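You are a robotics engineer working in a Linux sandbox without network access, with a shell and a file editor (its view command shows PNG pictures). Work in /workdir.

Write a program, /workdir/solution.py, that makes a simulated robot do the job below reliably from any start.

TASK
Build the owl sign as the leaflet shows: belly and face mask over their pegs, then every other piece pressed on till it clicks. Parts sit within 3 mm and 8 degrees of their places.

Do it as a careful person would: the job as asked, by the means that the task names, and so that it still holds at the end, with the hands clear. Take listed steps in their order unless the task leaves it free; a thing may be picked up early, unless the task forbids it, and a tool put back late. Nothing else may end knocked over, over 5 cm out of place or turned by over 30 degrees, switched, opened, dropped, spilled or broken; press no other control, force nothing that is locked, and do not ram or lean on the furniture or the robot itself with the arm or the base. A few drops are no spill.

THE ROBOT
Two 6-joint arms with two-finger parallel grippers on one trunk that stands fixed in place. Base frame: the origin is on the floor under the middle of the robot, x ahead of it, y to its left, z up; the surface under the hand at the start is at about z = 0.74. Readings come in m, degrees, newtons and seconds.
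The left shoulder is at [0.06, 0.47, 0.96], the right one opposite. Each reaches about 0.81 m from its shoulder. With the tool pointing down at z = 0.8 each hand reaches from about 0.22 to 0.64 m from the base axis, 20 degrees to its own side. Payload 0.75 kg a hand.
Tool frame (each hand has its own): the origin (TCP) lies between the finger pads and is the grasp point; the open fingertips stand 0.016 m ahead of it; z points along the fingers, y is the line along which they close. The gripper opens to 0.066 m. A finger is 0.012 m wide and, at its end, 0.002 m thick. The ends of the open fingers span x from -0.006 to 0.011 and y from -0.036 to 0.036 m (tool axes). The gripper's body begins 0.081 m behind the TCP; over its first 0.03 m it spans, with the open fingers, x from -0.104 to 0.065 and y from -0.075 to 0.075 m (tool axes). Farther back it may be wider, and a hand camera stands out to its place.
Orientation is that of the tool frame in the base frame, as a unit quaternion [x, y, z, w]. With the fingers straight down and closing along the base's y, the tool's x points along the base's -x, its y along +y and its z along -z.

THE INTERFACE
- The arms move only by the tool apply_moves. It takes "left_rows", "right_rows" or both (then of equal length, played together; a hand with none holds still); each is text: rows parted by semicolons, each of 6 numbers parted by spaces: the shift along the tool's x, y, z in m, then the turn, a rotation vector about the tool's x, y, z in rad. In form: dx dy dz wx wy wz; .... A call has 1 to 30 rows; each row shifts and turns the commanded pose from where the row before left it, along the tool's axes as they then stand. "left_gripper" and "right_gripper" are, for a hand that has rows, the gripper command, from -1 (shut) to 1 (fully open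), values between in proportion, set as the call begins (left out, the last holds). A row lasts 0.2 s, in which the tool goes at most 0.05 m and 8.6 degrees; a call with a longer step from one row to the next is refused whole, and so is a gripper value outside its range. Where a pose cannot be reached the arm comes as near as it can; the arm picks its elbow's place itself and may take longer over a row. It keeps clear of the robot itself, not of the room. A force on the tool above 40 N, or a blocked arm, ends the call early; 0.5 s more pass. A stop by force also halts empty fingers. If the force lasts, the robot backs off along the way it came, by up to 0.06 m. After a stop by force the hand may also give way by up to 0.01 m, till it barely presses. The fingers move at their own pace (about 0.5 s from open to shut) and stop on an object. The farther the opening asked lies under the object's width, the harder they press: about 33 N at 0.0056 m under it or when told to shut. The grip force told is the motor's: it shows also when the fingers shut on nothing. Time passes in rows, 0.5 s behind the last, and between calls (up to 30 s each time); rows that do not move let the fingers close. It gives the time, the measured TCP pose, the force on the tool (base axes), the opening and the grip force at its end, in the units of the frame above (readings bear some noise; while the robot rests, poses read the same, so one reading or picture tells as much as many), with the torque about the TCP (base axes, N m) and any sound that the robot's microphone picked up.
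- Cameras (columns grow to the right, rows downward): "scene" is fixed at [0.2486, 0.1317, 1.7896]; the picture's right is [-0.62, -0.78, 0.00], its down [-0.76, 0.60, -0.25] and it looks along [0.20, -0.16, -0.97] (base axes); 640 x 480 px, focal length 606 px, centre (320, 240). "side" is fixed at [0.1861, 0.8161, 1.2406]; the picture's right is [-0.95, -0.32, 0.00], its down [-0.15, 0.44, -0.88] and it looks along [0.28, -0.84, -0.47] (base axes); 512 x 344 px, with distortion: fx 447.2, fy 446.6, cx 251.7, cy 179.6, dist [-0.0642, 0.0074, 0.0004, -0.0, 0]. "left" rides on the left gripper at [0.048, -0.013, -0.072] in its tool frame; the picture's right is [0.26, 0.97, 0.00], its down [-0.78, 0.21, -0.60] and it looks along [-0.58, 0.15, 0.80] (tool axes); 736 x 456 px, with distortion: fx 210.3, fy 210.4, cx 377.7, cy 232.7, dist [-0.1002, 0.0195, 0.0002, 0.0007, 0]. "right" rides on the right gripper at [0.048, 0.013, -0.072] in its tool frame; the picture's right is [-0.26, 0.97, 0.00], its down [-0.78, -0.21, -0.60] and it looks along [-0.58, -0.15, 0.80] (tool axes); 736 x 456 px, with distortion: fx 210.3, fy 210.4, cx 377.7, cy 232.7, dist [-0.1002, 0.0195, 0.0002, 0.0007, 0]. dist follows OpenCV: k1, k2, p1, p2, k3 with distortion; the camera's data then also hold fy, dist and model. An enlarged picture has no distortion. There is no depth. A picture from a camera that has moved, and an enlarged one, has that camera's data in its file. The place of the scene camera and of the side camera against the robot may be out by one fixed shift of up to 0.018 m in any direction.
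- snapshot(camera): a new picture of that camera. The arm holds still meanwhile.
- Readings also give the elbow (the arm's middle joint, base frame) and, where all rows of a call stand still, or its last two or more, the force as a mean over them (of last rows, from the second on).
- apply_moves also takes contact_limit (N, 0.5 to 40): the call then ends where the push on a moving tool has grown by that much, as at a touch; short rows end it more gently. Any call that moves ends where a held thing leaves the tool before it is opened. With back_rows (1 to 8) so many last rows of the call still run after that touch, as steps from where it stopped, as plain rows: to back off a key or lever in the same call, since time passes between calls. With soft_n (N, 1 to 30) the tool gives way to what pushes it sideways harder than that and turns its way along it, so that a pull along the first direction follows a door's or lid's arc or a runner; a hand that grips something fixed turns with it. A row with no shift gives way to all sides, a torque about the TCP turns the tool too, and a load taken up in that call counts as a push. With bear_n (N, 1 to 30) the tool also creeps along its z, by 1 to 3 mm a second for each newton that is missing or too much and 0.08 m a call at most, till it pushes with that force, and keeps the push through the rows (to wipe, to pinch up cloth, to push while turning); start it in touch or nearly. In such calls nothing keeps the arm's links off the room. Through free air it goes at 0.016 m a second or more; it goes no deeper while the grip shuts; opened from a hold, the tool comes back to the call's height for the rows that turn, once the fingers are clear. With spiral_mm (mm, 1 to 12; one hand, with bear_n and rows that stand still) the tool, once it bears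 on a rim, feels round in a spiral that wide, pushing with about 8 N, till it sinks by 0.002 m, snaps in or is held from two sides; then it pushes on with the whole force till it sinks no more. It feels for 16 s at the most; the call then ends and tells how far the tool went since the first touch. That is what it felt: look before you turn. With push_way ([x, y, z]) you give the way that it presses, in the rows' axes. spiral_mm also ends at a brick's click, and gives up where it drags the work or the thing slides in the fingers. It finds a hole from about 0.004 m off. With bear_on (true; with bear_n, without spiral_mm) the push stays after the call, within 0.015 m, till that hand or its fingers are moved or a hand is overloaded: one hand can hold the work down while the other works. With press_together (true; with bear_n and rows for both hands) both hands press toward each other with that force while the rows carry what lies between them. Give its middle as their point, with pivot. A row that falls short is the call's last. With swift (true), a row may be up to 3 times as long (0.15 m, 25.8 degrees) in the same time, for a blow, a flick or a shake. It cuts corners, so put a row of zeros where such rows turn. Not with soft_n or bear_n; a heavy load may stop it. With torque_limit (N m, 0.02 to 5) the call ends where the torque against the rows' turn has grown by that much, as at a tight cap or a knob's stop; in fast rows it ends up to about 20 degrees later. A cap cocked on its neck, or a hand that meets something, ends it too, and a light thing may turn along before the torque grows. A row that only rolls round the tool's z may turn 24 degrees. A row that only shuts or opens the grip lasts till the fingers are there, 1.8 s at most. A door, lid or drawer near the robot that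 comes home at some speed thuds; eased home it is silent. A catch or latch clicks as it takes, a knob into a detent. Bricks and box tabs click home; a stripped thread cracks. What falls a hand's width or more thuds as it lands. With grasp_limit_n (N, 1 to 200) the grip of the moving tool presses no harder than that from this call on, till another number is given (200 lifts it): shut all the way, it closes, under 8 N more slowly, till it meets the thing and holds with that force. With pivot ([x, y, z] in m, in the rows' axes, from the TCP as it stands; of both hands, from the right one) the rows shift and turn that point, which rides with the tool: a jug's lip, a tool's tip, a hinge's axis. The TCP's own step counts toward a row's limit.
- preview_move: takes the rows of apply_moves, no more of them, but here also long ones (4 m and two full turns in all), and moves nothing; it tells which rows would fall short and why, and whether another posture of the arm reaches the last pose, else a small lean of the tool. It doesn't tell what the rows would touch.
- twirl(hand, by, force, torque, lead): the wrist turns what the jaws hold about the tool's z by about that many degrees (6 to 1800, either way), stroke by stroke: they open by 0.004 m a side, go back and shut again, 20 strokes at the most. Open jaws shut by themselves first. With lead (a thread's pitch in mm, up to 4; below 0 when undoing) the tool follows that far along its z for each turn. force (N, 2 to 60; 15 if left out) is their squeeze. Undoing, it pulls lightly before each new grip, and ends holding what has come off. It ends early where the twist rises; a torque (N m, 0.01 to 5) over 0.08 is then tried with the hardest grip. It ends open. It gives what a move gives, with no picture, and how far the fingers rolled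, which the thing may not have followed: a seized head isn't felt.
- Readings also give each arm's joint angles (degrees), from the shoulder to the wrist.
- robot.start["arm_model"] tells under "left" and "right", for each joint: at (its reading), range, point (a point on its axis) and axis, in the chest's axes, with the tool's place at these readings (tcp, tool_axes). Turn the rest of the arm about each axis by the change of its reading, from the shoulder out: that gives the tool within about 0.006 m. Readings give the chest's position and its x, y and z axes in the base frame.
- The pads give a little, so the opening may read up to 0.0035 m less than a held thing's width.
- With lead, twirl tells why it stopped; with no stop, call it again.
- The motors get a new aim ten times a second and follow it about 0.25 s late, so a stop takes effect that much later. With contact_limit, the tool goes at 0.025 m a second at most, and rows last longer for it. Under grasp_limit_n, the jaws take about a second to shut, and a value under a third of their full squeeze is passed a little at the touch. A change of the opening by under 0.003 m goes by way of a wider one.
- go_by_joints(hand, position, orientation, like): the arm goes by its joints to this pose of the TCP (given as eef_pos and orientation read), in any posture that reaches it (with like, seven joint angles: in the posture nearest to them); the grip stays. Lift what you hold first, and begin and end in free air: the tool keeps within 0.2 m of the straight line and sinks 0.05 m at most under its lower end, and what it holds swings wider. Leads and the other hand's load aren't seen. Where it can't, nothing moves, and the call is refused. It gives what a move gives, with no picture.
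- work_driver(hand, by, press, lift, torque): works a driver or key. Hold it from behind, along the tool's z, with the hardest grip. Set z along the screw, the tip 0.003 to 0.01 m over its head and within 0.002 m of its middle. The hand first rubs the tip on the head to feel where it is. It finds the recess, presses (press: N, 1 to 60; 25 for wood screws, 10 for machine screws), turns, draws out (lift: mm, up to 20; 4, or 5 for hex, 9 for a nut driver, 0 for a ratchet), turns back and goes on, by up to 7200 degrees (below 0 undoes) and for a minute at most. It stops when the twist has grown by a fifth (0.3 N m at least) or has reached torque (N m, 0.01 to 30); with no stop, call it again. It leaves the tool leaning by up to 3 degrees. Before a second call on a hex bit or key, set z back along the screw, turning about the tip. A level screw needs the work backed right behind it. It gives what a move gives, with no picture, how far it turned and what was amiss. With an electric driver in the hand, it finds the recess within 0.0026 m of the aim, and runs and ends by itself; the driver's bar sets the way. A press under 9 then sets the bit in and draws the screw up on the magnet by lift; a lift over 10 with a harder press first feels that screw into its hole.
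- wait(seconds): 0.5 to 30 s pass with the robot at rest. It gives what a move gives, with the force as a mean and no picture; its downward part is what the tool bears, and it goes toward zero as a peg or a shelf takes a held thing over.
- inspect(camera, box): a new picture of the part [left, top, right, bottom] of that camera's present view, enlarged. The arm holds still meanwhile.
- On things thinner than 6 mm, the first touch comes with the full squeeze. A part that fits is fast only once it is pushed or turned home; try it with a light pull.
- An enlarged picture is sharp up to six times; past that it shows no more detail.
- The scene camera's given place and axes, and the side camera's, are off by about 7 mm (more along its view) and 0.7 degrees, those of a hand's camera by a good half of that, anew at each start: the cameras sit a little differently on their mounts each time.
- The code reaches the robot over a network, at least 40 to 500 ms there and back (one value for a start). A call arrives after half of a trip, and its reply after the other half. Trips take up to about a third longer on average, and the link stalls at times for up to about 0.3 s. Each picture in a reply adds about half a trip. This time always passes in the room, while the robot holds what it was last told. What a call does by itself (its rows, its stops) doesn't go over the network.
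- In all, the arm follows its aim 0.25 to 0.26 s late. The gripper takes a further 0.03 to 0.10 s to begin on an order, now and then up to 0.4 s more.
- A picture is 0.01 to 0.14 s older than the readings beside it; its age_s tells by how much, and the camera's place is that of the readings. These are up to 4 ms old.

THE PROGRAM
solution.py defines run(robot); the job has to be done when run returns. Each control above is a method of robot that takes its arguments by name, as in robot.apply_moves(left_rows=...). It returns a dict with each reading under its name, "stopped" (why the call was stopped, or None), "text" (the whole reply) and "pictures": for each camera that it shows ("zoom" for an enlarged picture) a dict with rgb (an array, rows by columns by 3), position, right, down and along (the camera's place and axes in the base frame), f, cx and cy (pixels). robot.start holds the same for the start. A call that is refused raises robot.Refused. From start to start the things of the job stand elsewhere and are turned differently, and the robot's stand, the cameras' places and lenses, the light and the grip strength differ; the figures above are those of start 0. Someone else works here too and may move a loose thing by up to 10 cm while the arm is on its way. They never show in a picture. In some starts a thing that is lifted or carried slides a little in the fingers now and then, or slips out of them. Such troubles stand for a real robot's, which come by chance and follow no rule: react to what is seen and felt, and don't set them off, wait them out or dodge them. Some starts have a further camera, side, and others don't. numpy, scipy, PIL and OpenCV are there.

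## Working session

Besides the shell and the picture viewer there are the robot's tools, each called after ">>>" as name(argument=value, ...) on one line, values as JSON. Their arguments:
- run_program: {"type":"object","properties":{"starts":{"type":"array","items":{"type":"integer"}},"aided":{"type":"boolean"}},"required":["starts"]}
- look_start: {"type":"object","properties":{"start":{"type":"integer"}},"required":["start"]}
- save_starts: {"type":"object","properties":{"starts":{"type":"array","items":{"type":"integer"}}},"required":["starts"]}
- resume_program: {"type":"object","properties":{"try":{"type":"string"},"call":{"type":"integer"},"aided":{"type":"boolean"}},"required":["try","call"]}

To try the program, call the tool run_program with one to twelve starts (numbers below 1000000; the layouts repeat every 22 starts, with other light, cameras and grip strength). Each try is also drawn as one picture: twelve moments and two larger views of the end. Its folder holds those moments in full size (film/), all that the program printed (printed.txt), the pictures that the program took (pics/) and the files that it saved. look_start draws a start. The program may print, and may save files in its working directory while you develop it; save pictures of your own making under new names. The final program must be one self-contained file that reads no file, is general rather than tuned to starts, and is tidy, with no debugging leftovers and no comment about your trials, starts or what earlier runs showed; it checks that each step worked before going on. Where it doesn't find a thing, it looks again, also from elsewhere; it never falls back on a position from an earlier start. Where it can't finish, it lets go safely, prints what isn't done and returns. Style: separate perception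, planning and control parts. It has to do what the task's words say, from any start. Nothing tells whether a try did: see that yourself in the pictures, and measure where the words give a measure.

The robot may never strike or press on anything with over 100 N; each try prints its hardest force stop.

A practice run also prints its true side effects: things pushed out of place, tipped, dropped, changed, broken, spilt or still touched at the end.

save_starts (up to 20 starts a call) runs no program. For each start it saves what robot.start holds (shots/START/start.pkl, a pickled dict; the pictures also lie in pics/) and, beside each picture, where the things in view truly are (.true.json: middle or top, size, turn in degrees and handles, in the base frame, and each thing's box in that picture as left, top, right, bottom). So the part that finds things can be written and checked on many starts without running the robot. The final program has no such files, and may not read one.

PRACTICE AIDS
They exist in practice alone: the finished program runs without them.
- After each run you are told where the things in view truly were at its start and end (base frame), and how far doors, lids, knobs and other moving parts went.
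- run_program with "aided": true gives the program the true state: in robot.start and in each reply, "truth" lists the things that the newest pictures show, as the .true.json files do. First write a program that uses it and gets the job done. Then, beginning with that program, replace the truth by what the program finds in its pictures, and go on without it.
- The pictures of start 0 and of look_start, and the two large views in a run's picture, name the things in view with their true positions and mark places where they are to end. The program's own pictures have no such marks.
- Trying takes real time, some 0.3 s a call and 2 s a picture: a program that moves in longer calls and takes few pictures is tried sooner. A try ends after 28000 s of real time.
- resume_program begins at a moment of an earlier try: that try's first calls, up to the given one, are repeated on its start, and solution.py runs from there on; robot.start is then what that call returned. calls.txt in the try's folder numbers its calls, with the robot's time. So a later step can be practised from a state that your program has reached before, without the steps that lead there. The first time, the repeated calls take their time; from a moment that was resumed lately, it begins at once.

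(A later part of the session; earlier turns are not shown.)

```bash
cd /workdir; ls -R runs/004_start6; cat runs/004_start6/calls.txt; head -c 1500 runs/004_start6/printed.txt; python3 -c "
import cv2,glob,numpy as np
f=sorted(glob.glob('runs/004_start6/pics/*zoom*.png'))
i=[cv2.imread(x) for x in f]
cv2.imwrite('view/a.png',np.vstack([np.hstack(i[:3]),np.hstack(i[3:])]))
"
```

```text
runs/004_start6:
calls.txt
film
film.png
pics
printed.txt
solution.py

runs/004_start6/film:
00_0s.png
01_0s.png
02_0s.png
03_0s.png
04_0s.png
05_0s.png
06_2s.png
07_2s.png
08_2s.png
09_2s.png
10_2s.png
11_2s.png

runs/004_start6/pics:
000_left.json
000_left.png
000_right.json
000_right.png
000_scene.json
000_scene.png
000_side.json
000_side.png
001_zoom.json
001_zoom.png
002_zoom.json
002_zoom.png
003_zoom.json
003_zoom.png
004_zoom.json
004_zoom.png
005_zoom.json
005_zoom.png
006_zoom.json
006_zoom.png
1 0.2 s inspect
2 0.5 s inspect
3 0.8 s inspect
4 1.1 s inspect
5 1.4 s inspect
6 1.6 s inspect
[{'name': 'owl plaque', 'centre': [0.462, -0.069, 0.764], 'size': [0.216, 0.22, 0.031], 'yaw': -91.0, 'tilt': 0, 'foot_top_z': [0.749, 0.78]}, {'name': 'owl belly', 'centre': [0.412, 0.121, 0.754], 'size': [0.052, 0.066, 0.01], 'yaw': -134.0, 'tilt': 0, 'foot_top_z': [0.749, 0.759]}, {'name': 'owl face mask', 'centre': [0.556, 0.181, 0.754], 'size': [0.111, 0.066, 0.01], 'yaw': 90.0, 'tilt': 0, 'foot_top_z': [0.749, 0.759]}, {'name': 'owl branch', 'centre': [0.471, -0.411, 0.754], 'size': [0.15, 0.031, 0.01], 'yaw': -1.0, 'tilt': 39, 'foot_top_z': [0.74, 0.767]}, {'name': 'owl right wing', 'centre': [0.481, -0.227, 0.754], 'size': [0.034, 0.075, 0.01], 'yaw': 83.0, 'tilt': 0, 'foot_top_z': [0.749, 0.759]}, {'name': 'owl left wing', 'centre': [0.317, 0.112, 0.75], 'size': [0.034, 0.075, 0.01],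 'yaw': -144.0, 'tilt': 12, 'foot_top_z': [0.738, 0.763]}, {'name': 'owl beak', 'centre': [0.642, -0.31, 0.745], 'size': [0.023, 0.029, 0.01], 'yaw': -135.0, 'tilt': 0, 'foot_top_z': [0.74, 0.75]}, {'name': 'owl eye', 'centre': [0.494, -0.34, 0.754], 'size': [0.037, 0.037, 0.01], 'yaw': -31.0, 'tilt': 0, 'foot_top_z': [0.749, 0.759]}, {'name': 'owl eye', 'centre': [0.604, -0.165, 0.753], 'size': [0.037, 0.037, 0.01], 'yaw': 86.0, 'tilt': 27, 'foot_top_z': [0.739, 0.766]}, {'name': 'owl moon', 'centre': [0.661, 0.094, 0.745], 'size': [0.036, 0.04, 0.01], 'yaw': 145.0, 'tilt': 0, 'foot_top_z': [0.74, 0.75]}, {'name': 'beige work board', 'centre': [0.467, -0.069, 0.744], 'size': [0.68, 0.27,
```

View /workdir/view/a.png

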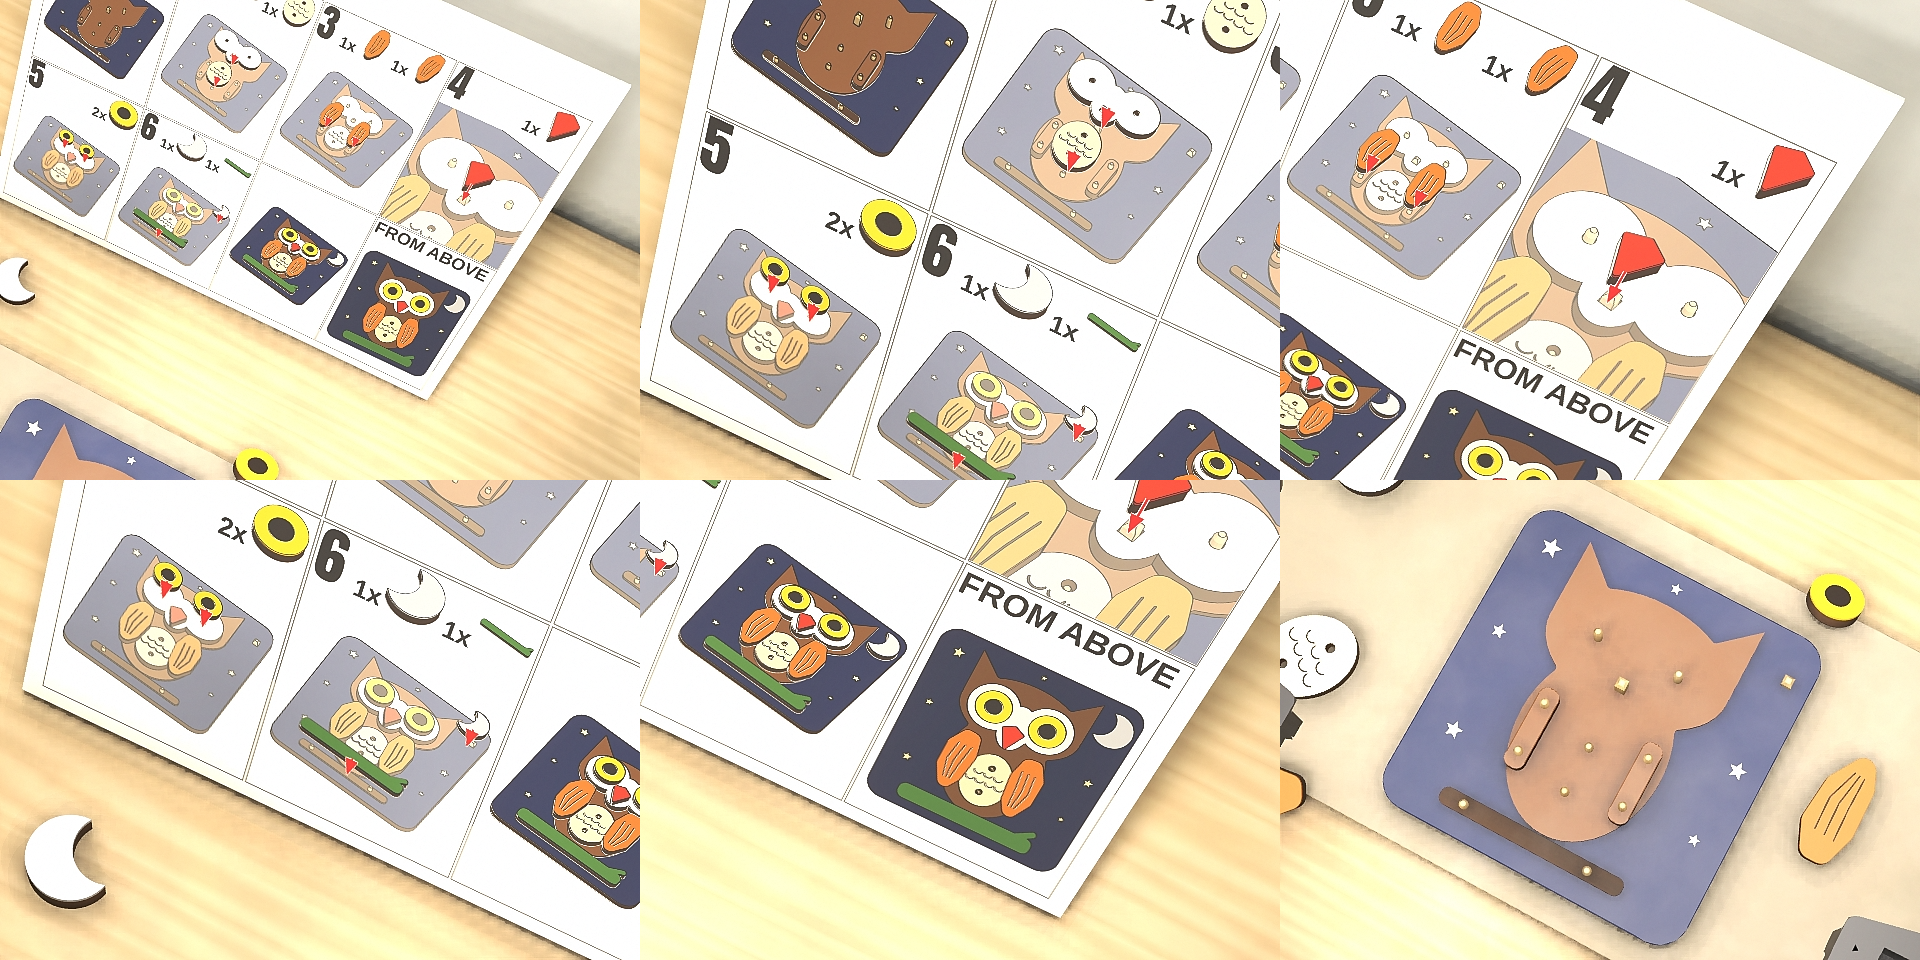

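View /workdir/runs/004_start6/film.png

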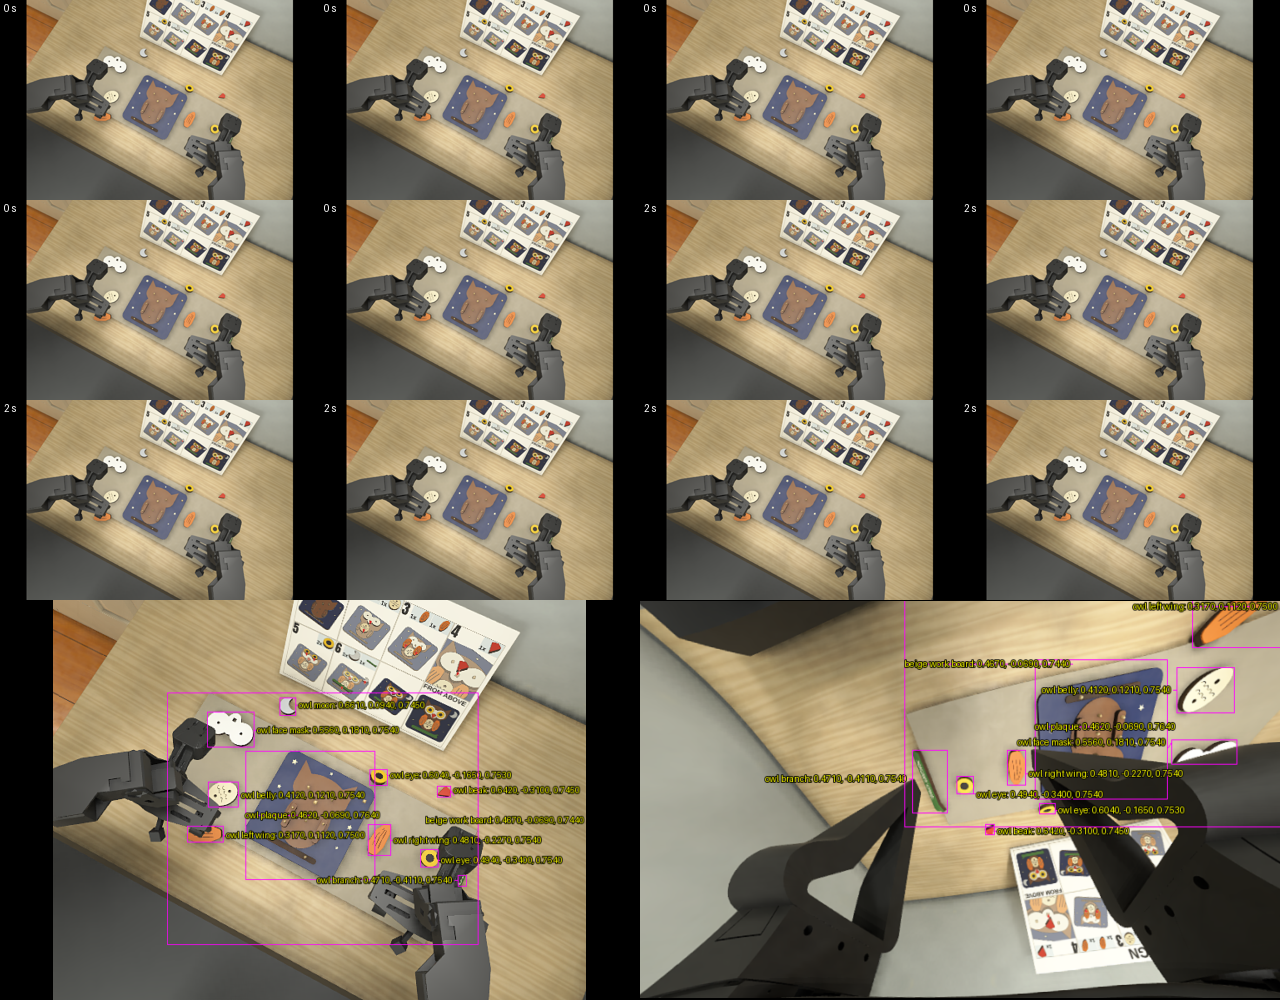

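```bash
cd /workdir; cat > solution.py <<'E'
import numpy as np, pickle, time
from scipy.spatial.transform import Rotation as Ro
def proj(p, X):
    d=np.array(X)-p['position']
    z=d@p['along']
    return p['cx']+p['f']*(d@p['right'])/z, p['cy']+p['f']*(d@p['down'])/z
def pose(r,h):
    return np.array(r[h+'_eef_pos']), Ro.from_quat(r[h+'_orientation']).as_matrix()
def down(yaw):
    return Ro.from_euler('z',yaw,degrees=True).as_matrix()@np.diag([-1.,1,-1])
def rows(p0,R0,p1,R1):
    rv=Ro.from_matrix(R0.T@R1).as_rotvec()
    n=int(max(np.linalg.norm(p1-p0)/0.04,np.degrees(np.linalg.norm(rv))/8))+1
    out=[];R=R0
    for i in range(n):
        out.append(np.r_[R.T@(p1-p0)/n,rv/n]); R=R@Ro.from_rotvec(rv/n).as_matrix()
    return ';'.join(' '.join('%.6f'%v for v in r) for r in out)
log=[]
def run(robot):
    s=robot.start
    truth={}
    cmd={h:pose(s,h) for h in('left','right')}
    def mv(h,p,R,**k):
        p=np.array(p,float)
        t=time.time()
        r=robot.apply_moves(**{h+'_rows':rows(*cmd[h],p,R)},**k)
        cmd[h]=(p,R)
        q,Q=pose(r,h)
        print(h,'t',r['time'],'cmd',p.round(4),'err mm',((q-p)*1e3).round(1),'rot',np.degrees(Ro.from_matrix(Q@R.T).as_rotvec()).round(2),r[h+'_ft_force'],r['stopped'],list(r['pictures']),'%.1f'%(time.time()-t))
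        return r
    r=mv('left',[0.25,0.5,1.05],down(0)); print(r['text']); print(r.keys())
    r=mv('right',[0.25,-0.5,1.05],down(0))
    r=robot.snapshot(camera='scene'); print(r['text'])
    cam=r['pictures']['scene']; log.append(r)
    for th in r['truth']:
        if th['name'] in('beige work board','owl sign leaflet'): continue
        u,v=proj(cam,th['centre'])
        if 'plaque' in th['name']:
            for du,dv,w in((0,0,110),(-35,-35,53),(35,-35,53),(-35,35,53),(35,35,53),(0,0,53)):
                z=robot.inspect(camera='scene',box=[int(u+du-w),int(v+dv-w*.75),int(u+du+w),int(v+dv+w*.75)]); z['name']=th['name']; log.append(z)
        else:
            w=53
            z=robot.inspect(camera='scene',box=[int(u-w),int(v-w*.75),int(u+w),int(v+w*.75)]); z['name']=th['name']; log.append(z)
    P=np.array([t['centre'] for t in r['truth'] if 'plaque' in t['name']][0])
    for h in ('left','right'):
        p=np.array([P[0],P[1],0.86])
        r=mv(h,p,down(0))
        for d in ([0,0,0],[.001,0,0],[.001,0,0],[.001,0,0],[.001,0,0],[.001,0,0],[-.001,0,0],[-.001,0,0],[-.001,0,0],[-.001,0,0],[-.001,0,0],[-.001,0,0],[0,.002,0],[0,.002,0],[0,.002,0],[0,-.002,0],[0,-.002,0],[0,-.002,0],[0,0,.002],[0,0,.002],[0,0,.002],[0,0,.002],[0,0,-.002],[0,0,-.002],[0,0,-.002],[0,0,-.002]):
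            p=p+d
            r=mv(h,p,down(0))
        r=robot.snapshot(camera=h); log.append(r)
        z=robot.inspect(camera=h,box=[200,0,560,240]); log.append(z); print(z['text'])
        r=mv(h,[0.25,0.5 if h=='left' else -0.5,1.05],down(0))
    pickle.dump(log,open('log.pkl','wb'))
E
```

```text
(no output)
```

>>> run_program(starts=[7], aided=true)

```text
start 7: the program ran to its end; ended at 83 s after 78 calls; force stops 0; side effects: none; picture: runs/005_start7/film.png
truly, at the start (base frame, m): owl plaque middle [0.521, 0.009, 0.764], turned -5.0 degrees; owl belly middle [0.299, 0.039, 0.745], turned 119.0 degrees; owl face mask middle [0.625, 0.323, 0.754], turned -22.0 degrees; owl branch middle [0.495, -0.306, 0.754], turned 84.0 degrees; owl right wing middle [0.282, -0.107, 0.745], turned -166.0 degrees; owl left wing middle [0.441, 0.215, 0.754], turned 11.0 degrees; owl beak middle [0.432, -0.368, 0.745], turned -160.0 degrees; owl eye middle [0.554, -0.191, 0.754], turned 76.0 degrees; owl eye middle [0.366, -0.32, 0.754], turned 167.0 degrees; owl moon middle [0.519, 0.316, 0.754], turned 35.0 degrees; beige work board middle [0.496, 0.01, 0.744], turned -90.0 degrees
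truly, at the end (base frame, m): owl plaque middle [0.521, 0.009, 0.764], turned -5.0 degrees; owl belly middle [0.299, 0.039, 0.745], turned 119.0 degrees; owl face mask middle [0.625, 0.323, 0.754], turned -22.0 degrees; owl branch middle [0.495, -0.306, 0.754], turned 84.0 degrees; owl right wing middle [0.282, -0.107, 0.745], turned -166.0 degrees; owl left wing middle [0.441, 0.215, 0.754], turned 11.0 degrees; owl beak middle [0.432, -0.368, 0.745], turned -160.0 degrees; owl eye middle [0.554, -0.191, 0.754], turned 76.0 degrees; owl eye middle [0.366, -0.32, 0.754], turned 167.0 degrees; owl moon middle [0.519, 0.316, 0.754], turned 35.0 degrees
 [0.525 0.009 0.86 ] err mm [-38.6 -67.7  23.7] rot [-0.23  0.11 -0.23] [-0.5, -0.2, 0.6] None [] 0.8
right t 58.8 cmd [0.524 0.009 0.86 ] err mm [-37.6 -67.7  23.6] rot [-0.23  0.11 -0.23] [0.0, -0.6, 1.7] None [] 0.8
right t 59.8 cmd [0.523 0.009 0.86 ] err mm [-37.4 -68.7  22.6] rot [-0.34  0.34 -0.23] [-0.8, -1.0, -0.1] None [] 1.2
right t 60.7 cmd [0.522 0.009 0.86 ] err mm [-38.9 -70.6   8.5] rot [-1.26  1.26 -0.23] [4.5, 3.6, -0.8] None [] 0.7
right t 61.8 cmd [0.521 0.009 0.86 ] err mm [-38.  -70.6   9. ] rot [-1.26  1.15 -0.23] [5.0, 4.4, -0.1] None [] 0.7
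right t 62.8 cmd [0.52  0.009 0.86 ] err mm [-38.1 -71.6   9.1] rot [-1.26  1.26 -0.23] [4.3, 5.8, 0.2] None [] 0.7
right t 63.7 cmd [0.52  0.011 0.86 ] err mm [-37.  -70.   24.2] rot [-0.23  0.23 -0.23] [-4.2, -2.7, -0.3] None [] 0.8
right t 64.8 cmd [0.52  0.013 0.86 ] err mm [-37.7 -70.1  24.5] rot [-0.23  0.23 -0.23] [-3.3, -2.5, 0.5] None [] 0.7
right t 66.0 cmd [0.52  0.015 0.86 ] err mm [-37.5 -68.6  25.6] rot [ 0.   -0.11 -0.23] [-0.7, -0.8, 0.6] None [] 1.2
right t 67.0 cmd [0.52  0.013 0.86 ] err mm [-37.7 -66.8  25.5] rot [ 0.   -0.11 -0.23] [-0.3, 0.8, 0.1] None [] 0.8
right t 68.0 cmd [0.52  0.011 0.86 ] err mm [-41.3 -68.3   7.3] rot [-1.37  1.37 -0.23] [4.2, 4.8, -1.0] None [] 0.8
right t 68.9 cmd [0.52  0.009 0.86 ] err mm [-41.7 -67.6   8.7] rot [-1.26  1.26 -0.11] [4.9, 5.7, -1.3] None [] 0.7
right t 69.9 cmd [0.52  0.009 0.862] err mm [-42.4 -68.2   6.9] rot [-1.49  1.37 -0.11] [0.1, -0.2, -2.2] None [] 0.8
right t 71.4 cmd [0.52  0.009 0.864] err mm [-40.1 -67.8  13.6] rot [-0.92  0.8  -0.11] [4.2, 4.1, 0.2] None [] 1.5
right t 72.4 cmd [0.52  0.009 0.866] err mm [-40.2 -68.3  12.4] rot [-0.92  0.8  -0.11] [-0.7, -1.3, -1.6] None [] 0.8
right t 73.4 cmd [0.52  0.009 0.868] err mm [-40.1 -67.9  12.3] rot [-0.8   0.8  -0.11] [3.3, 3.4, 0.4] None [] 0.8
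right t 74.5 cmd [0.52  0.009 0.866] err mm [-40.4 -68.1  10.8] rot [-1.03  1.03 -0.11] [-0.1, -1.2, -0.3] None [] 0.7
right t 75.5 cmd [0.52  0.009 0.864] err mm [-40.8 -68.9   8.4] rot [-1.15  1.15 -0.11] [4.6, 5.6, -0.4] None [] 0.8
right t 76.5 cmd [0.52  0.009 0.862] err mm [-40.9 -68.8   9.1] rot [-1.15  1.15 -0.11] [5.4, 5.3, -1.3] None [] 1.2
right t 77.5 cmd [0.52  0.009 0.86 ] err mm [-39.9 -68.   12.7] rot [-0.92  0.92 -0.11] [-1.6, -2.0, -1.7] None [] 0.7
1.65 times; it has an f, cx and cy of its own
right t 82.5 cmd [ 0.25 -0.5   1.05] err mm [-42.  -67.3  19. ] rot [ 1.15  0.34 -0.23] [-0.4, -0.3, -1.7] None [] 3.3
```

```bash
cd /workdir; d=$(ls -d runs/* | tail -1); ls $d $d/pics; cat $d/printed.txt
```

```text
runs/005_start7:
calls.txt
film
film.png
log.pkl
pics
printed.txt
solution.py

runs/005_start7/pics:
000_left.json
000_left.png
000_right.json
000_right.png
000_scene.json
000_scene.png
000_side.json
000_side.png
004_scene.json
004_scene.png
005_zoom.json
005_zoom.png
006_zoom.json
006_zoom.png
007_zoom.json
007_zoom.png
008_zoom.json
008_zoom.png
009_zoom.json
009_zoom.png
010_zoom.json
010_zoom.png
011_zoom.json
011_zoom.png
012_zoom.json
012_zoom.png
013_zoom.json
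013_zoom.png
014_zoom.json
014_zoom.png
015_zoom.json
015_zoom.png
016_zoom.json
016_zoom.png
018_zoom.json
018_zoom.png
019_zoom.json
019_zoom.png
020_zoom.json
020_zoom.png
053_left.json
053_left.png
054_zoom.json
054_zoom.png
089_right.json
089_right.png
090_zoom.json
090_zoom.png
left t 3.0 cmd [0.25 0.5  1.05] err mm [-0.2  0.  -2.3] rot [-0.92  0.    0.  ] [0.6, 1.2, 0.7] None [] 2.7
time: 3.0
left_eef_pos: [0.2498, 0.5, 1.0477]
left_orientation: [0.0, 1.0, -0.008, 0.0]
left_ft_force: [0.6, 1.2, 0.7]
left_ft_torque: [0.02, -0.07, -0.02]
left_gripper_width: 0.066
left_grip_force: 0.1
left_joint angles: [-9.8, -31.8, 0.0, 121.6, 0.8, 90.4, -9.9]
left_elbow: [-0.0452, 0.4549, 1.249]
right_eef_pos: [0.3383, -0.2457, 1.0672]
right_orientation: [-0.001, 1.0, -0.005, -0.005]
right_ft_force: [-0.3, 0.3, -0.2]
right_ft_torque: [0.0, 0.02, 0.0]
right_gripper_width: 0.066
right_grip_force: 0.0
right_joint angles: [38.9, 0.2, 0.0, 88.4, 0.0, 92.2, 38.8]
right_elbow: [0.1076, -0.4344, 1.2589]
left joints allow a turn about the tool's z of: [160.0, -180.0]
chest position: [-0.0001, -0.0001, 0.96]
chest axes: [[1.0, 0.0, 0.0], [0.0, 1.0, 0.0], [0.0, 0.0, 1.0]]
dict_keys(['stopped', 'text', 'time', 'left_eef_pos', 'left_orientation', 'left_ft_force', 'left_ft_torque', 'left_gripper_width', 'left_grip_force', 'left_joint angles', 'left_elbow', 'right_eef_pos', 'right_orientation', 'right_ft_force', 'right_ft_torque', 'right_gripper_width', 'right_grip_force', 'right_joint angles', 'right_elbow', "left joints allow a turn about the tool's z of", 'chest position', 'chest axes', 'truth', 'pictures'])
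right t 5.2 cmd [ 0.25 -0.5   1.05] err mm [ 1.3  0.1 -1.1] rot [ 0.34 -0.11 -0.23] [2.5, -0.1, 0.8] None [] 1.5
taken
left t 16.2 cmd [0.521 0.009 0.86 ] err mm [-30.2  54.6  19.6] rot [ 0.    0.57 -0.23] [-1.2, 1.5, 1.5] None [] 3.1
left t 17.2 cmd [0.521 0.009 0.86 ] err mm [-29.4  53.8  21.3] rot [-0.23  0.23 -0.23] [-1.6, 1.2, 0.2] None [] 1.1
left t 18.2 cmd [0.522 0.009 0.86 ] err mm [-30.3  53.9  19.5] rot [-0.23  0.23 -0.23] [0.8, -0.2, -0.1] None [] 1.4
left t 19.2 cmd [0.523 0.009 0.86 ] err mm [-31.4  54.2  18.2] rot [-0.11  0.46 -0.23] [-0.1, -1.1, 0.6] None [] 0.8
left t 20.2 cmd [0.524 0.009 0.86 ] err mm [-32.4  54.3  18.1] rot [-0.11  0.46 -0.23] [-0.1, -0.5, -0.1] None [] 0.7
left t 21.2 cmd [0.525 0.009 0.86 ] err mm [-35.4  56.1   2. ] rot [ 1.03  1.72 -0.11] [0.1, -0.1, -2.4] None [] 1.0
left t 22.2 cmd [0.526 0.009 0.86 ] err mm [-34.9  55.3   6.3] rot [ 0.57  1.03 -0.23] [0.7, 0.4, -1.4] None [] 1.0
left t 23.2 cmd [0.525 0.009 0.86 ] err mm [-33.9  55.3   6.5] rot [ 0.57  1.03 -0.23] [0.7, -1.4, -1.3] None [] 0.8
left t 24.2 cmd [0.524 0.009 0.86 ] err mm [-33.   55.7   6.9] rot [ 0.69  1.15 -0.23] [-0.1, -0.5, -1.3] None [] 1.4
left t 25.2 cmd [0.523 0.009 0.86 ] err mm [-32.5  56.1   7.1] rot [ 0.57  1.03 -0.23] [2.7, -2.4, -0.6] None [] 0.8
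left t 26.2 cmd [0.522 0.009 0.86 ] err mm [-35.2  59.3   0.6] rot [ 1.37  1.95 -0.23] [1.2, -3.2, -1.4] None [] 1.1
left t 27.2 cmd [0.521 0.009 0.86 ] err mm [-32.5  57.9   5.9] rot [ 0.69  1.15 -0.23] [4.4, -3.5, 0.0] None [] 0.8
left t 28.2 cmd [0.52  0.009 0.86 ] err mm [-32.5  58.1   4.7] rot [ 0.8   1.26 -0.23] [4.5, -4.9, 0.0] None [] 0.7
left t 29.2 cmd [0.52  0.011 0.86 ] err mm [-33.6  57.2   5.2] rot [ 0.8   1.26 -0.23] [5.4, -4.8, -1.2] None [] 0.7
left t 30.2 cmd [0.52  0.013 0.86 ] err mm [-34.1  55.6   5.3] rot [ 0.8   1.26 -0.23] [5.8, -5.1, -1.5] None [] 1.4
left t 31.2 cmd [0.52  0.015 0.86 ] err mm [-34.7  55.2   5.1] rot [ 0.8   1.26 -0.23] [5.8, -5.4, -1.3] None [] 0.9
left t 32.3 cmd [0.52  0.013 0.86 ] err mm [-34.2  56.9   9.2] rot [ 0.57  1.03 -0.23] [0.1, 0.5, -0.2] None [] 0.8
left t 33.3 cmd [0.52  0.011 0.86 ] err mm [-31.3  55.9  21.9] rot [-0.34  0.11 -0.23] [-4.2, 3.7, -0.4] None [] 1.0
left t 34.3 cmd [0.52  0.009 0.86 ] err mm [-30.8  56.5  21.9] rot [-0.34  0.   -0.23] [-3.6, 4.2, 0.0] None [] 0.8
left t 35.3 cmd [0.52  0.009 0.862] err mm [-31.1  56.7  22.1] rot [-0.34  0.11 -0.23] [-4.0, 4.0, 0.1] None [] 0.7
left t 36.3 cmd [0.52  0.009 0.864] err mm [-31.   56.6  21.9] rot [-0.34  0.11 -0.23] [-4.0, 4.0, -0.5] None [] 1.3
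left t 37.3 cmd [0.52  0.009 0.866] err mm [-31.   56.8  22. ] rot [-0.34  0.   -0.23] [-4.0, 2.7, -0.3] None [] 0.7
left t 38.3 cmd [0.52  0.009 0.868] err mm [-31.1  56.7  21.8] rot [-0.34  0.   -0.23] [-3.8, 4.3, -0.6] None [] 0.7
left t 39.3 cmd [0.52  0.009 0.866] err mm [-30.7  56.4  23.7] rot [-0.46  0.   -0.23] [-0.3, 0.3, 0.0] None [] 0.7
left t 40.2 cmd [0.52  0.009 0.864] err mm [-30.7  56.3  25.4] rot [-0.46  0.   -0.23] [-0.5, 1.3, 0.9] None [] 0.8
left t 41.2 cmd [0.52  0.009 0.862] err mm [-31.6  56.9  14.1] rot [ 0.23  0.57 -0.23] [1.6, -1.4, 0.0] None [] 0.8
left t 42.2 cmd [0.52  0.009 0.86 ] err mm [-32.5  57.8   8.7] rot [ 0.57  1.15 -0.23] [3.9, -3.6, -0.7] None [] 1.4
1.65 times; it has an f, cx and cy of its own
left t 47.0 cmd [0.25 0.5  1.05] err mm [-33.   55.5  12.2] rot [-1.49  0.34 -0.11] [0.4, 0.1, -1.9] None [] 2.2
right t 50.8 cmd [0.521 0.009 0.86 ] err mm [-35.  -68.   23.5] rot [-0.23  0.23 -0.23] [-2.3, -2.3, 0.7] None [] 3.6
right t 51.8 cmd [0.521 0.009 0.86 ] err mm [-34.7 -67.8  23.8] rot [-0.23  0.23 -0.23] [-1.0, -0.7, 0.9] None [] 0.9
right t 52.8 cmd [0.522 0.009 0.86 ] err mm [-35.7 -67.7  23.8] rot [-0.23  0.23 -0.23] [-1.7, -0.9, -0.8] None [] 0.7
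right t 53.8 cmd [0.523 0.009 0.86 ] err mm [-36.7 -67.7  23.8] rot [-0.23  0.23 -0.23] [-0.9, -1.6, -1.1] None [] 1.5
right t 54.8 cmd [0.524 0.009 0.86 ] err mm [-37.7 -67.7  23.8] rot [-0.23  0.23 -0.23] [-1.1, -0.6, 0.0] None [] 0.8
right t 55.8 cmd [0.525 0.009 0.86 ] err mm [-38.7 -67.7  23.8] rot [-0.23  0.11 -0.23] [-0.7, -0.5, -0.6] None [] 0.9
right t 56.8 cmd [0.526 0.009 0.86 ] err mm [-39.6 -67.7  23.8] rot [-0.23  0.11 -0.23] [-0.9, -0.4, 0.8] None [] 0.8
right t 57.8 cmd [0.525 0.009 0.86 ] err mm [-38.6 -67.7  23.7] rot [-0.23  0.11 -0.23] [-0.5, -0.2, 0.6] None [] 0.8
right t 58.8 cmd [0.524 0.009 0.86 ] err mm [-37.6 -67.7  23.6] rot [-0.23  0.11 -0.23] [0.0, -0.6, 1.7] None [] 0.8
right t 59.8 cmd [0.523 0.009 0.86 ] err mm [-37.4 -68.7  22.6] rot [-0.34  0.34 -0.23] [-0.8, -1.0, -0.1] None [] 1.2
right t 60.7 cmd [0.522 0.009 0.86 ] err mm [-38.9 -70.6   8.5] rot [-1.26  1.26 -0.23] [4.5, 3.6, -0.8] None [] 0.7
right t 61.8 cmd [0.521 0.009 0.86 ] err mm [-38.  -70.6   9. ] rot [-1.26  1.15 -0.23] [5.0, 4.4, -0.1] None [] 0.7
right t 62.8 cmd [0.52  0.009 0.86 ] err mm [-38.1 -71.6   9.1] rot [-1.26  1.26 -0.23] [4.3, 5.8, 0.2] None [] 0.7
right t 63.7 cmd [0.52  0.011 0.86 ] err mm [-37.  -70.   24.2] rot [-0.23  0.23 -0.23] [-4.2, -2.7, -0.3] None [] 0.8
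right t 64.8 cmd [0.52  0.013 0.86 ] err mm [-37.7 -70.1  24.5] rot [-0.23  0.23 -0.23] [-3.3, -2.5, 0.5] None [] 0.7
right t 66.0 cmd [0.52  0.015 0.86 ] err mm [-37.5 -68.6  25.6] rot [ 0.   -0.11 -0.23] [-0.7, -0.8, 0.6] None [] 1.2
right t 67.0 cmd [0.52  0.013 0.86 ] err mm [-37.7 -66.8  25.5] rot [ 0.   -0.11 -0.23] [-0.3, 0.8, 0.1] None [] 0.8
right t 68.0 cmd [0.52  0.011 0.86 ] err mm [-41.3 -68.3   7.3] rot [-1.37  1.37 -0.23] [4.2, 4.8, -1.0] None [] 0.8
right t 68.9 cmd [0.52  0.009 0.86 ] err mm [-41.7 -67.6   8.7] rot [-1.26  1.26 -0.11] [4.9, 5.7, -1.3] None [] 0.7
right t 69.9 cmd [0.52  0.009 0.862] err mm [-42.4 -68.2   6.9] rot [-1.49  1.37 -0.11] [0.1, -0.2, -2.2] None [] 0.8
right t 71.4 cmd [0.52  0.009 0.864] err mm [-40.1 -67.8  13.6] rot [-0.92  0.8  -0.11] [4.2, 4.1, 0.2] None [] 1.5
right t 72.4 cmd [0.52  0.009 0.866] err mm [-40.2 -68.3  12.4] rot [-0.92  0.8  -0.11] [-0.7, -1.3, -1.6] None [] 0.8
right t 73.4 cmd [0.52  0.009 0.868] err mm [-40.1 -67.9  12.3] rot [-0.8   0.8  -0.11] [3.3, 3.4, 0.4] None [] 0.8
right t 74.5 cmd [0.52  0.009 0.866] err mm [-40.4 -68.1  10.8] rot [-1.03  1.03 -0.11] [-0.1, -1.2, -0.3] None [] 0.7
right t 75.5 cmd [0.52  0.009 0.864] err mm [-40.8 -68.9   8.4] rot [-1.15  1.15 -0.11] [4.6, 5.6, -0.4] None [] 0.8
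right t 76.5 cmd [0.52  0.009 0.862] err mm [-40.9 -68.8   9.1] rot [-1.15  1.15 -0.11] [5.4, 5.3, -1.3] None [] 1.2
right t 77.5 cmd [0.52  0.009 0.86 ] err mm [-39.9 -68.   12.7] rot [-0.92  0.92 -0.11] [-1.6, -2.0, -1.7] None [] 0.7
1.65 times; it has an f, cx and cy of its own
right t 82.5 cmd [ 0.25 -0.5   1.05] err mm [-42.  -67.3  19. ] rot [ 1.15  0.34 -0.23] [-0.4, -0.3, -1.7] None [] 3.3
```

```bash
cd /workdir; cat > dev/mont.py <<'E'
import cv2,sys,numpy as np
def mont(files,out,cols=3,size=None):
    ims=[cv2.imread(f) if isinstance(f,str) else f for f in files]
    if size is None: size=(max(i.shape[1] for i in ims),max(i.shape[0] for i in ims))
    res=[]
    for i in ims:
        s=min(size[0]/i.shape[1],size[1]/i.shape[0])
        if s!=1: i=cv2.resize(i,None,fx=s,fy=s,interpolation=cv2.INTER_AREA if s<1 else cv2.INTER_CUBIC)
        c=np.zeros((size[1],size[0],3),np.uint8); c[:i.shape[0],:i.shape[1]]=i[:size[1],:size[0]]; res.append(c)
    while len(res)%cols: res.append(np.zeros_like(res[0]))
    cv2.imwrite(out,np.vstack([np.hstack(res[k:k+cols]) for k in range(0,len(res),cols)]))
if __name__=='__main__':
    a=sys.argv
    size=None
    if 'x' in a[3] and a[3].replace('x','').isdigit(): size=tuple(map(int,a.pop(3).split('x')))
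    mont(a[3:],a[1],int(a[2]),size)
E
p=runs/005_start7/pics; python3 dev/mont.py view/a.png 3 $p/011_zoom.png $p/012_zoom.png $p/013_zoom.png $p/014_zoom.png $p/015_zoom.png $p/016_zoom.png $p/018_zoom.png $p/020_zoom.png $p/005_zoom.png;  python3 dev/mont.py view/b.png 2 $p/053_left.png $p/054_zoom.png $p/089_right.png $p/090_zoom.png
```

```text
(no output)
```

View /workdir/view/a.png

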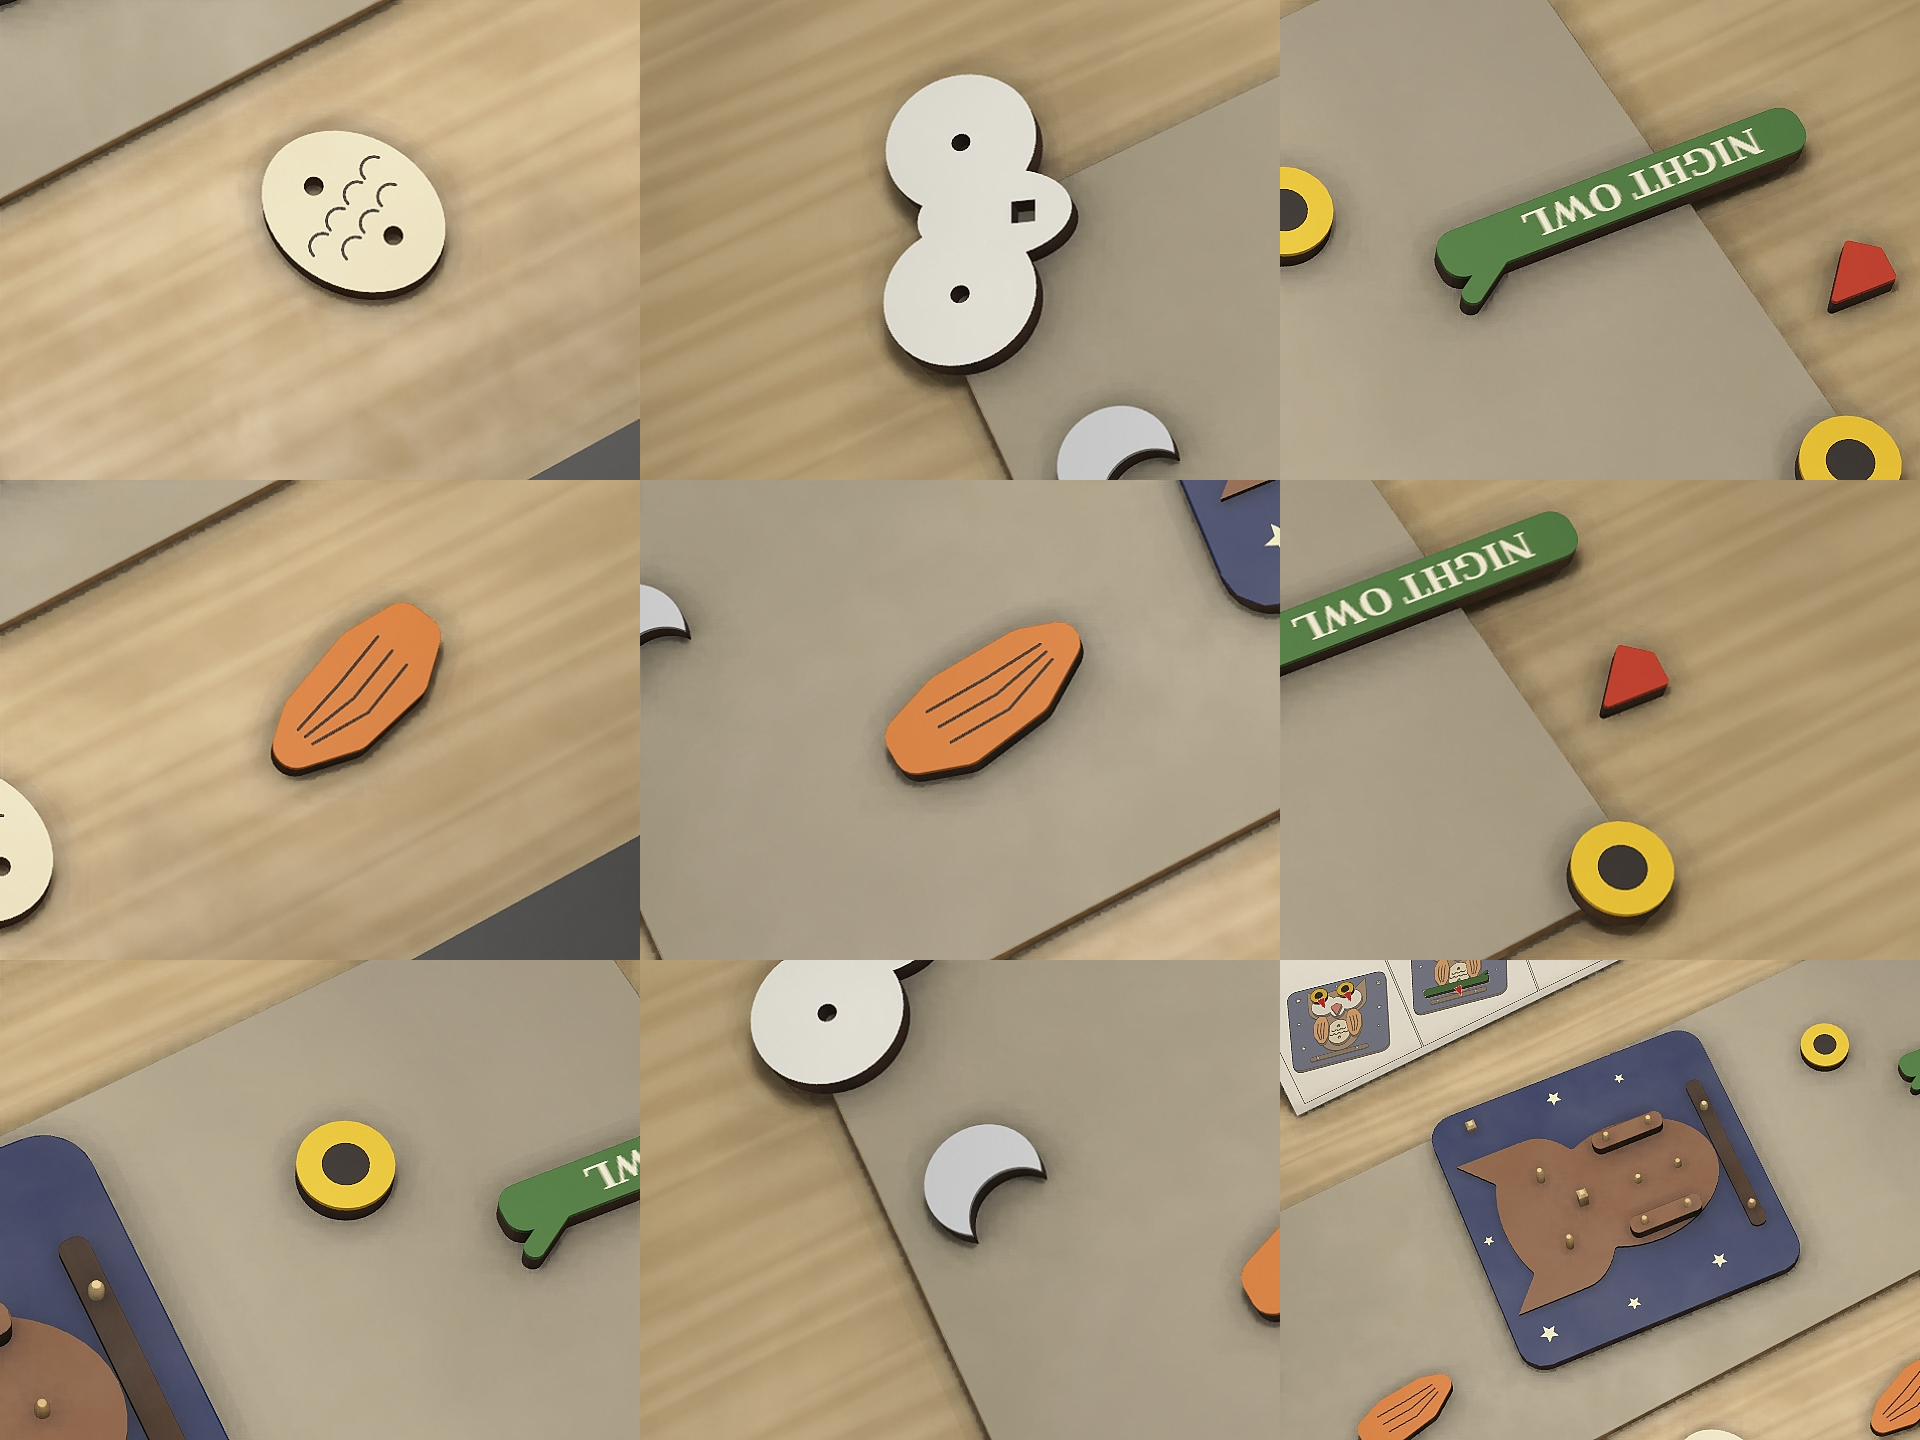

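View /workdir/view/b.png

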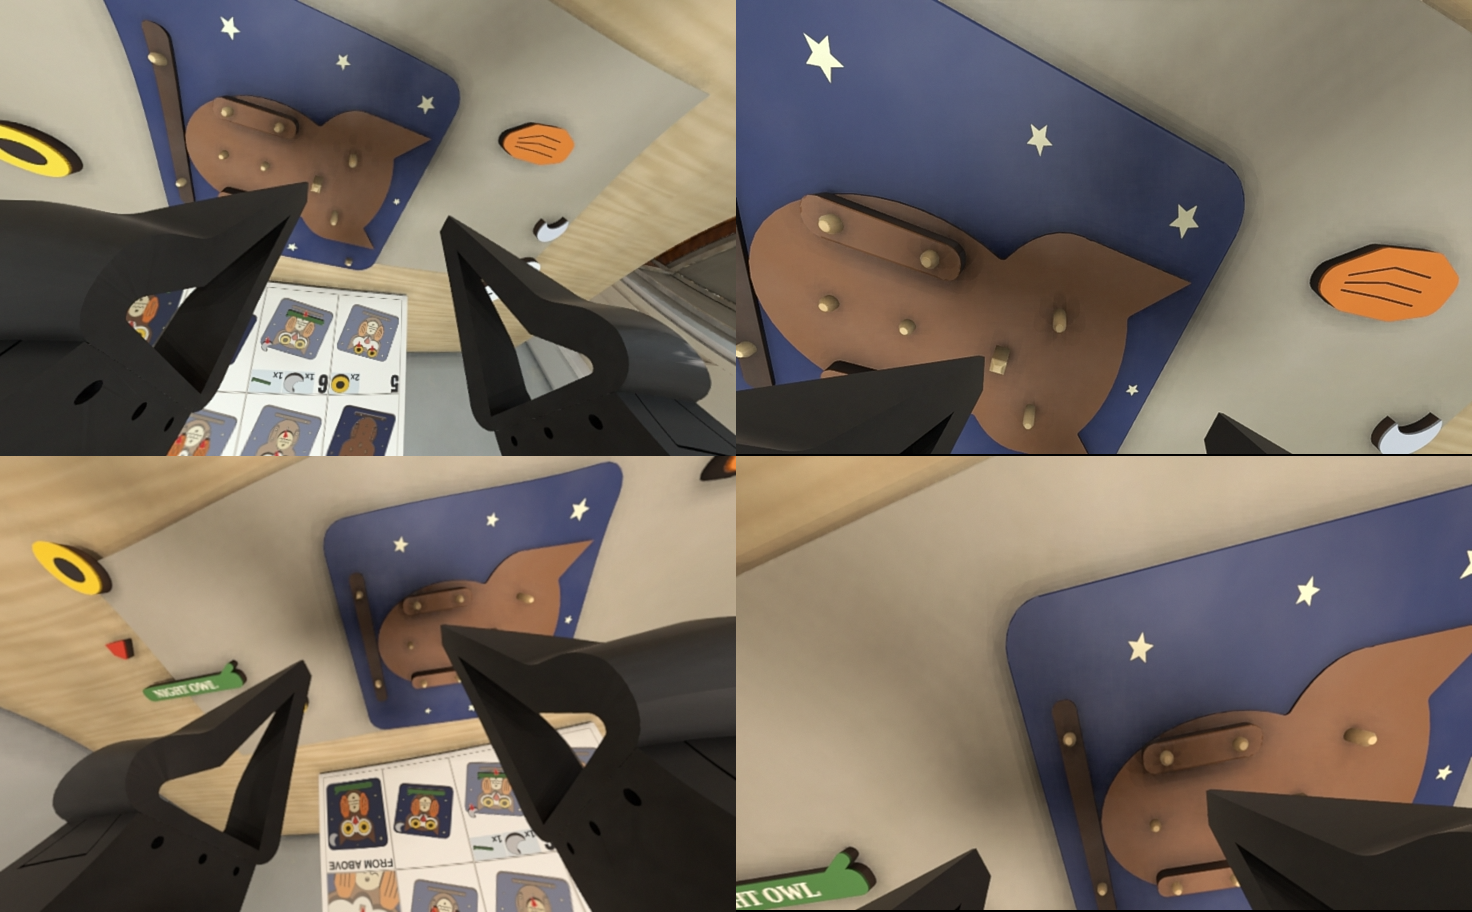

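```bash
cd /workdir; cat > dev/kin0.py <<'E'
import numpy as np, pickle, time
from scipy.spatial.transform import Rotation as Ro
def rot(v): return Ro.from_rotvec(v).as_matrix()
def rvec(R): return Ro.from_matrix(R).as_rotvec()
IDX=[0,1,3,4,5,6]
class Kin:
    def __init__(s,start,h):
        m=start['arm_model'][h]
        s.at=np.radians(np.array(m['at'])[IDX]); s.pt=np.array(m['point'])[IDX]+start['chest position']; s.ax=np.array(m['axis'])[IDX]
        s.ax/=np.linalg.norm(s.ax,axis=1)[:,None]
        s.p=np.array(m['tcp'])+start['chest position']; s.R=Ro.from_matrix(np.array(m['tool_axes']).T).as_matrix()
    def fk(s,q,jac=False):
        R=np.eye(3);t=np.zeros(3);A=[];P=[]
        for i in range(6):
            A.append(R@s.ax[i]);P.append(R@s.pt[i]+t)
            Q=rot(s.ax[i]*(q[i]-s.at[i])); t=t+R@(s.pt[i]-Q@s.pt[i]); R=R@Q
        p=R@s.p+t
        if jac: return p,R@s.R,np.array([np.r_[np.cross(a,p-c),a] for a,c in zip(A,P)]).T
        return p,R@s.R
    def ik(s,p,R,q):
        q=q.copy()
        for _ in range(20):
            a,B,J=s.fk(q,True)
            e=np.r_[p-a,rvec(R@B.T)]
            q+=np.linalg.solve(J.T@J+1e-6*np.eye(6),J.T@e)
            if np.abs(e).max()<1e-7:break
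        return q
def pose(r,h):
    return np.array(r[h+'_eef_pos']), Ro.from_quat(r[h+'_orientation']).as_matrix()
def joints(r,h): return np.radians(np.array(r[h+'_joint angles'])[IDX])
def down(yaw,lean=0):
    return Ro.from_euler('z',yaw,degrees=True).as_matrix()@Ro.from_euler('y',-lean,degrees=True).as_matrix()@np.diag([-1.,1,-1])
def rows(p0,R0,p1,R1,n=None,rest=0):
    rv=Ro.from_matrix(R0.T@R1).as_rotvec()
    if n is None: n=int(max(np.linalg.norm(p1-p0)/0.04,np.degrees(np.linalg.norm(rv))/8))+1
    out=[];R=R0
    for i in range(n):
        out.append(np.r_[R.T@(p1-p0)/n,rv/n]); R=R@Ro.from_rotvec(rv/n).as_matrix()
    out+=[np.zeros(6)]*rest
    return ';'.join(' '.join('%.6f'%v for v in r) for r in out)
E
cat dev/kin0.py > solution.py; cat >> solution.py <<'E'
log=[]
def run(robot):
    s=robot.start
    h='left'; K=Kin(s,h)
    cmd=[pose(s,h)]
    def mv(p,R,tag='',n=None,rest=0,**k):
        p=np.array(p,float)
        r=robot.apply_moves(**{h+'_rows':rows(*cmd[0],p,R,n,rest)},**k)
        cmd[0]=(p,R)
        q,Q=pose(r,h); j=joints(r,h)
        jc=K.ik(p,R,j); jm=K.ik(q,Q,j)
        print('%-5s'%tag,'%.1f'%r['time'],'cmd',(p*1e3).round(1),'err',((q-p)*1e3).round(1),'dq',np.degrees(jm-jc).round(2),'F',r[h+'_ft_force'],'fk',(1e3*(K.fk(j)[0]-q)).round(1))
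        log.append((tag,p,R,r))
        return r
    np.set_printoptions(suppress=True,linewidth=200)
    R=down(-45,20); p=np.array([0.44,0.09,0.85])
    mv(p,R,'go')
    er=np.array([1,-1,0])/2**.5; et=np.array([1,1,0])/2**.5; ez=np.array([0,0,1.])
    for name,e in(('rad',er),('tan',et),('z',ez)):
        for d in [2]*6+[-2]*9+[2]*3:
            p=p+e*d*1e-3; mv(p,R,name)
    for k in range(3):
        mv(p+[0,0,.03],R,'up'); mv(p,R,'down'); mv(p,R,'rest',rest=5)
    mv(p+[0,0,.03],R,'up'); mv(p,R,'slow',n=15)
    for a in (1,1,1,-1,-1,-1,-1):
        R=rot([0,0,np.radians(a)])@R; mv(p,R,'yaw')
    pickle.dump(log,open('log.pkl','wb'))
E
```

```text
(no output)
```

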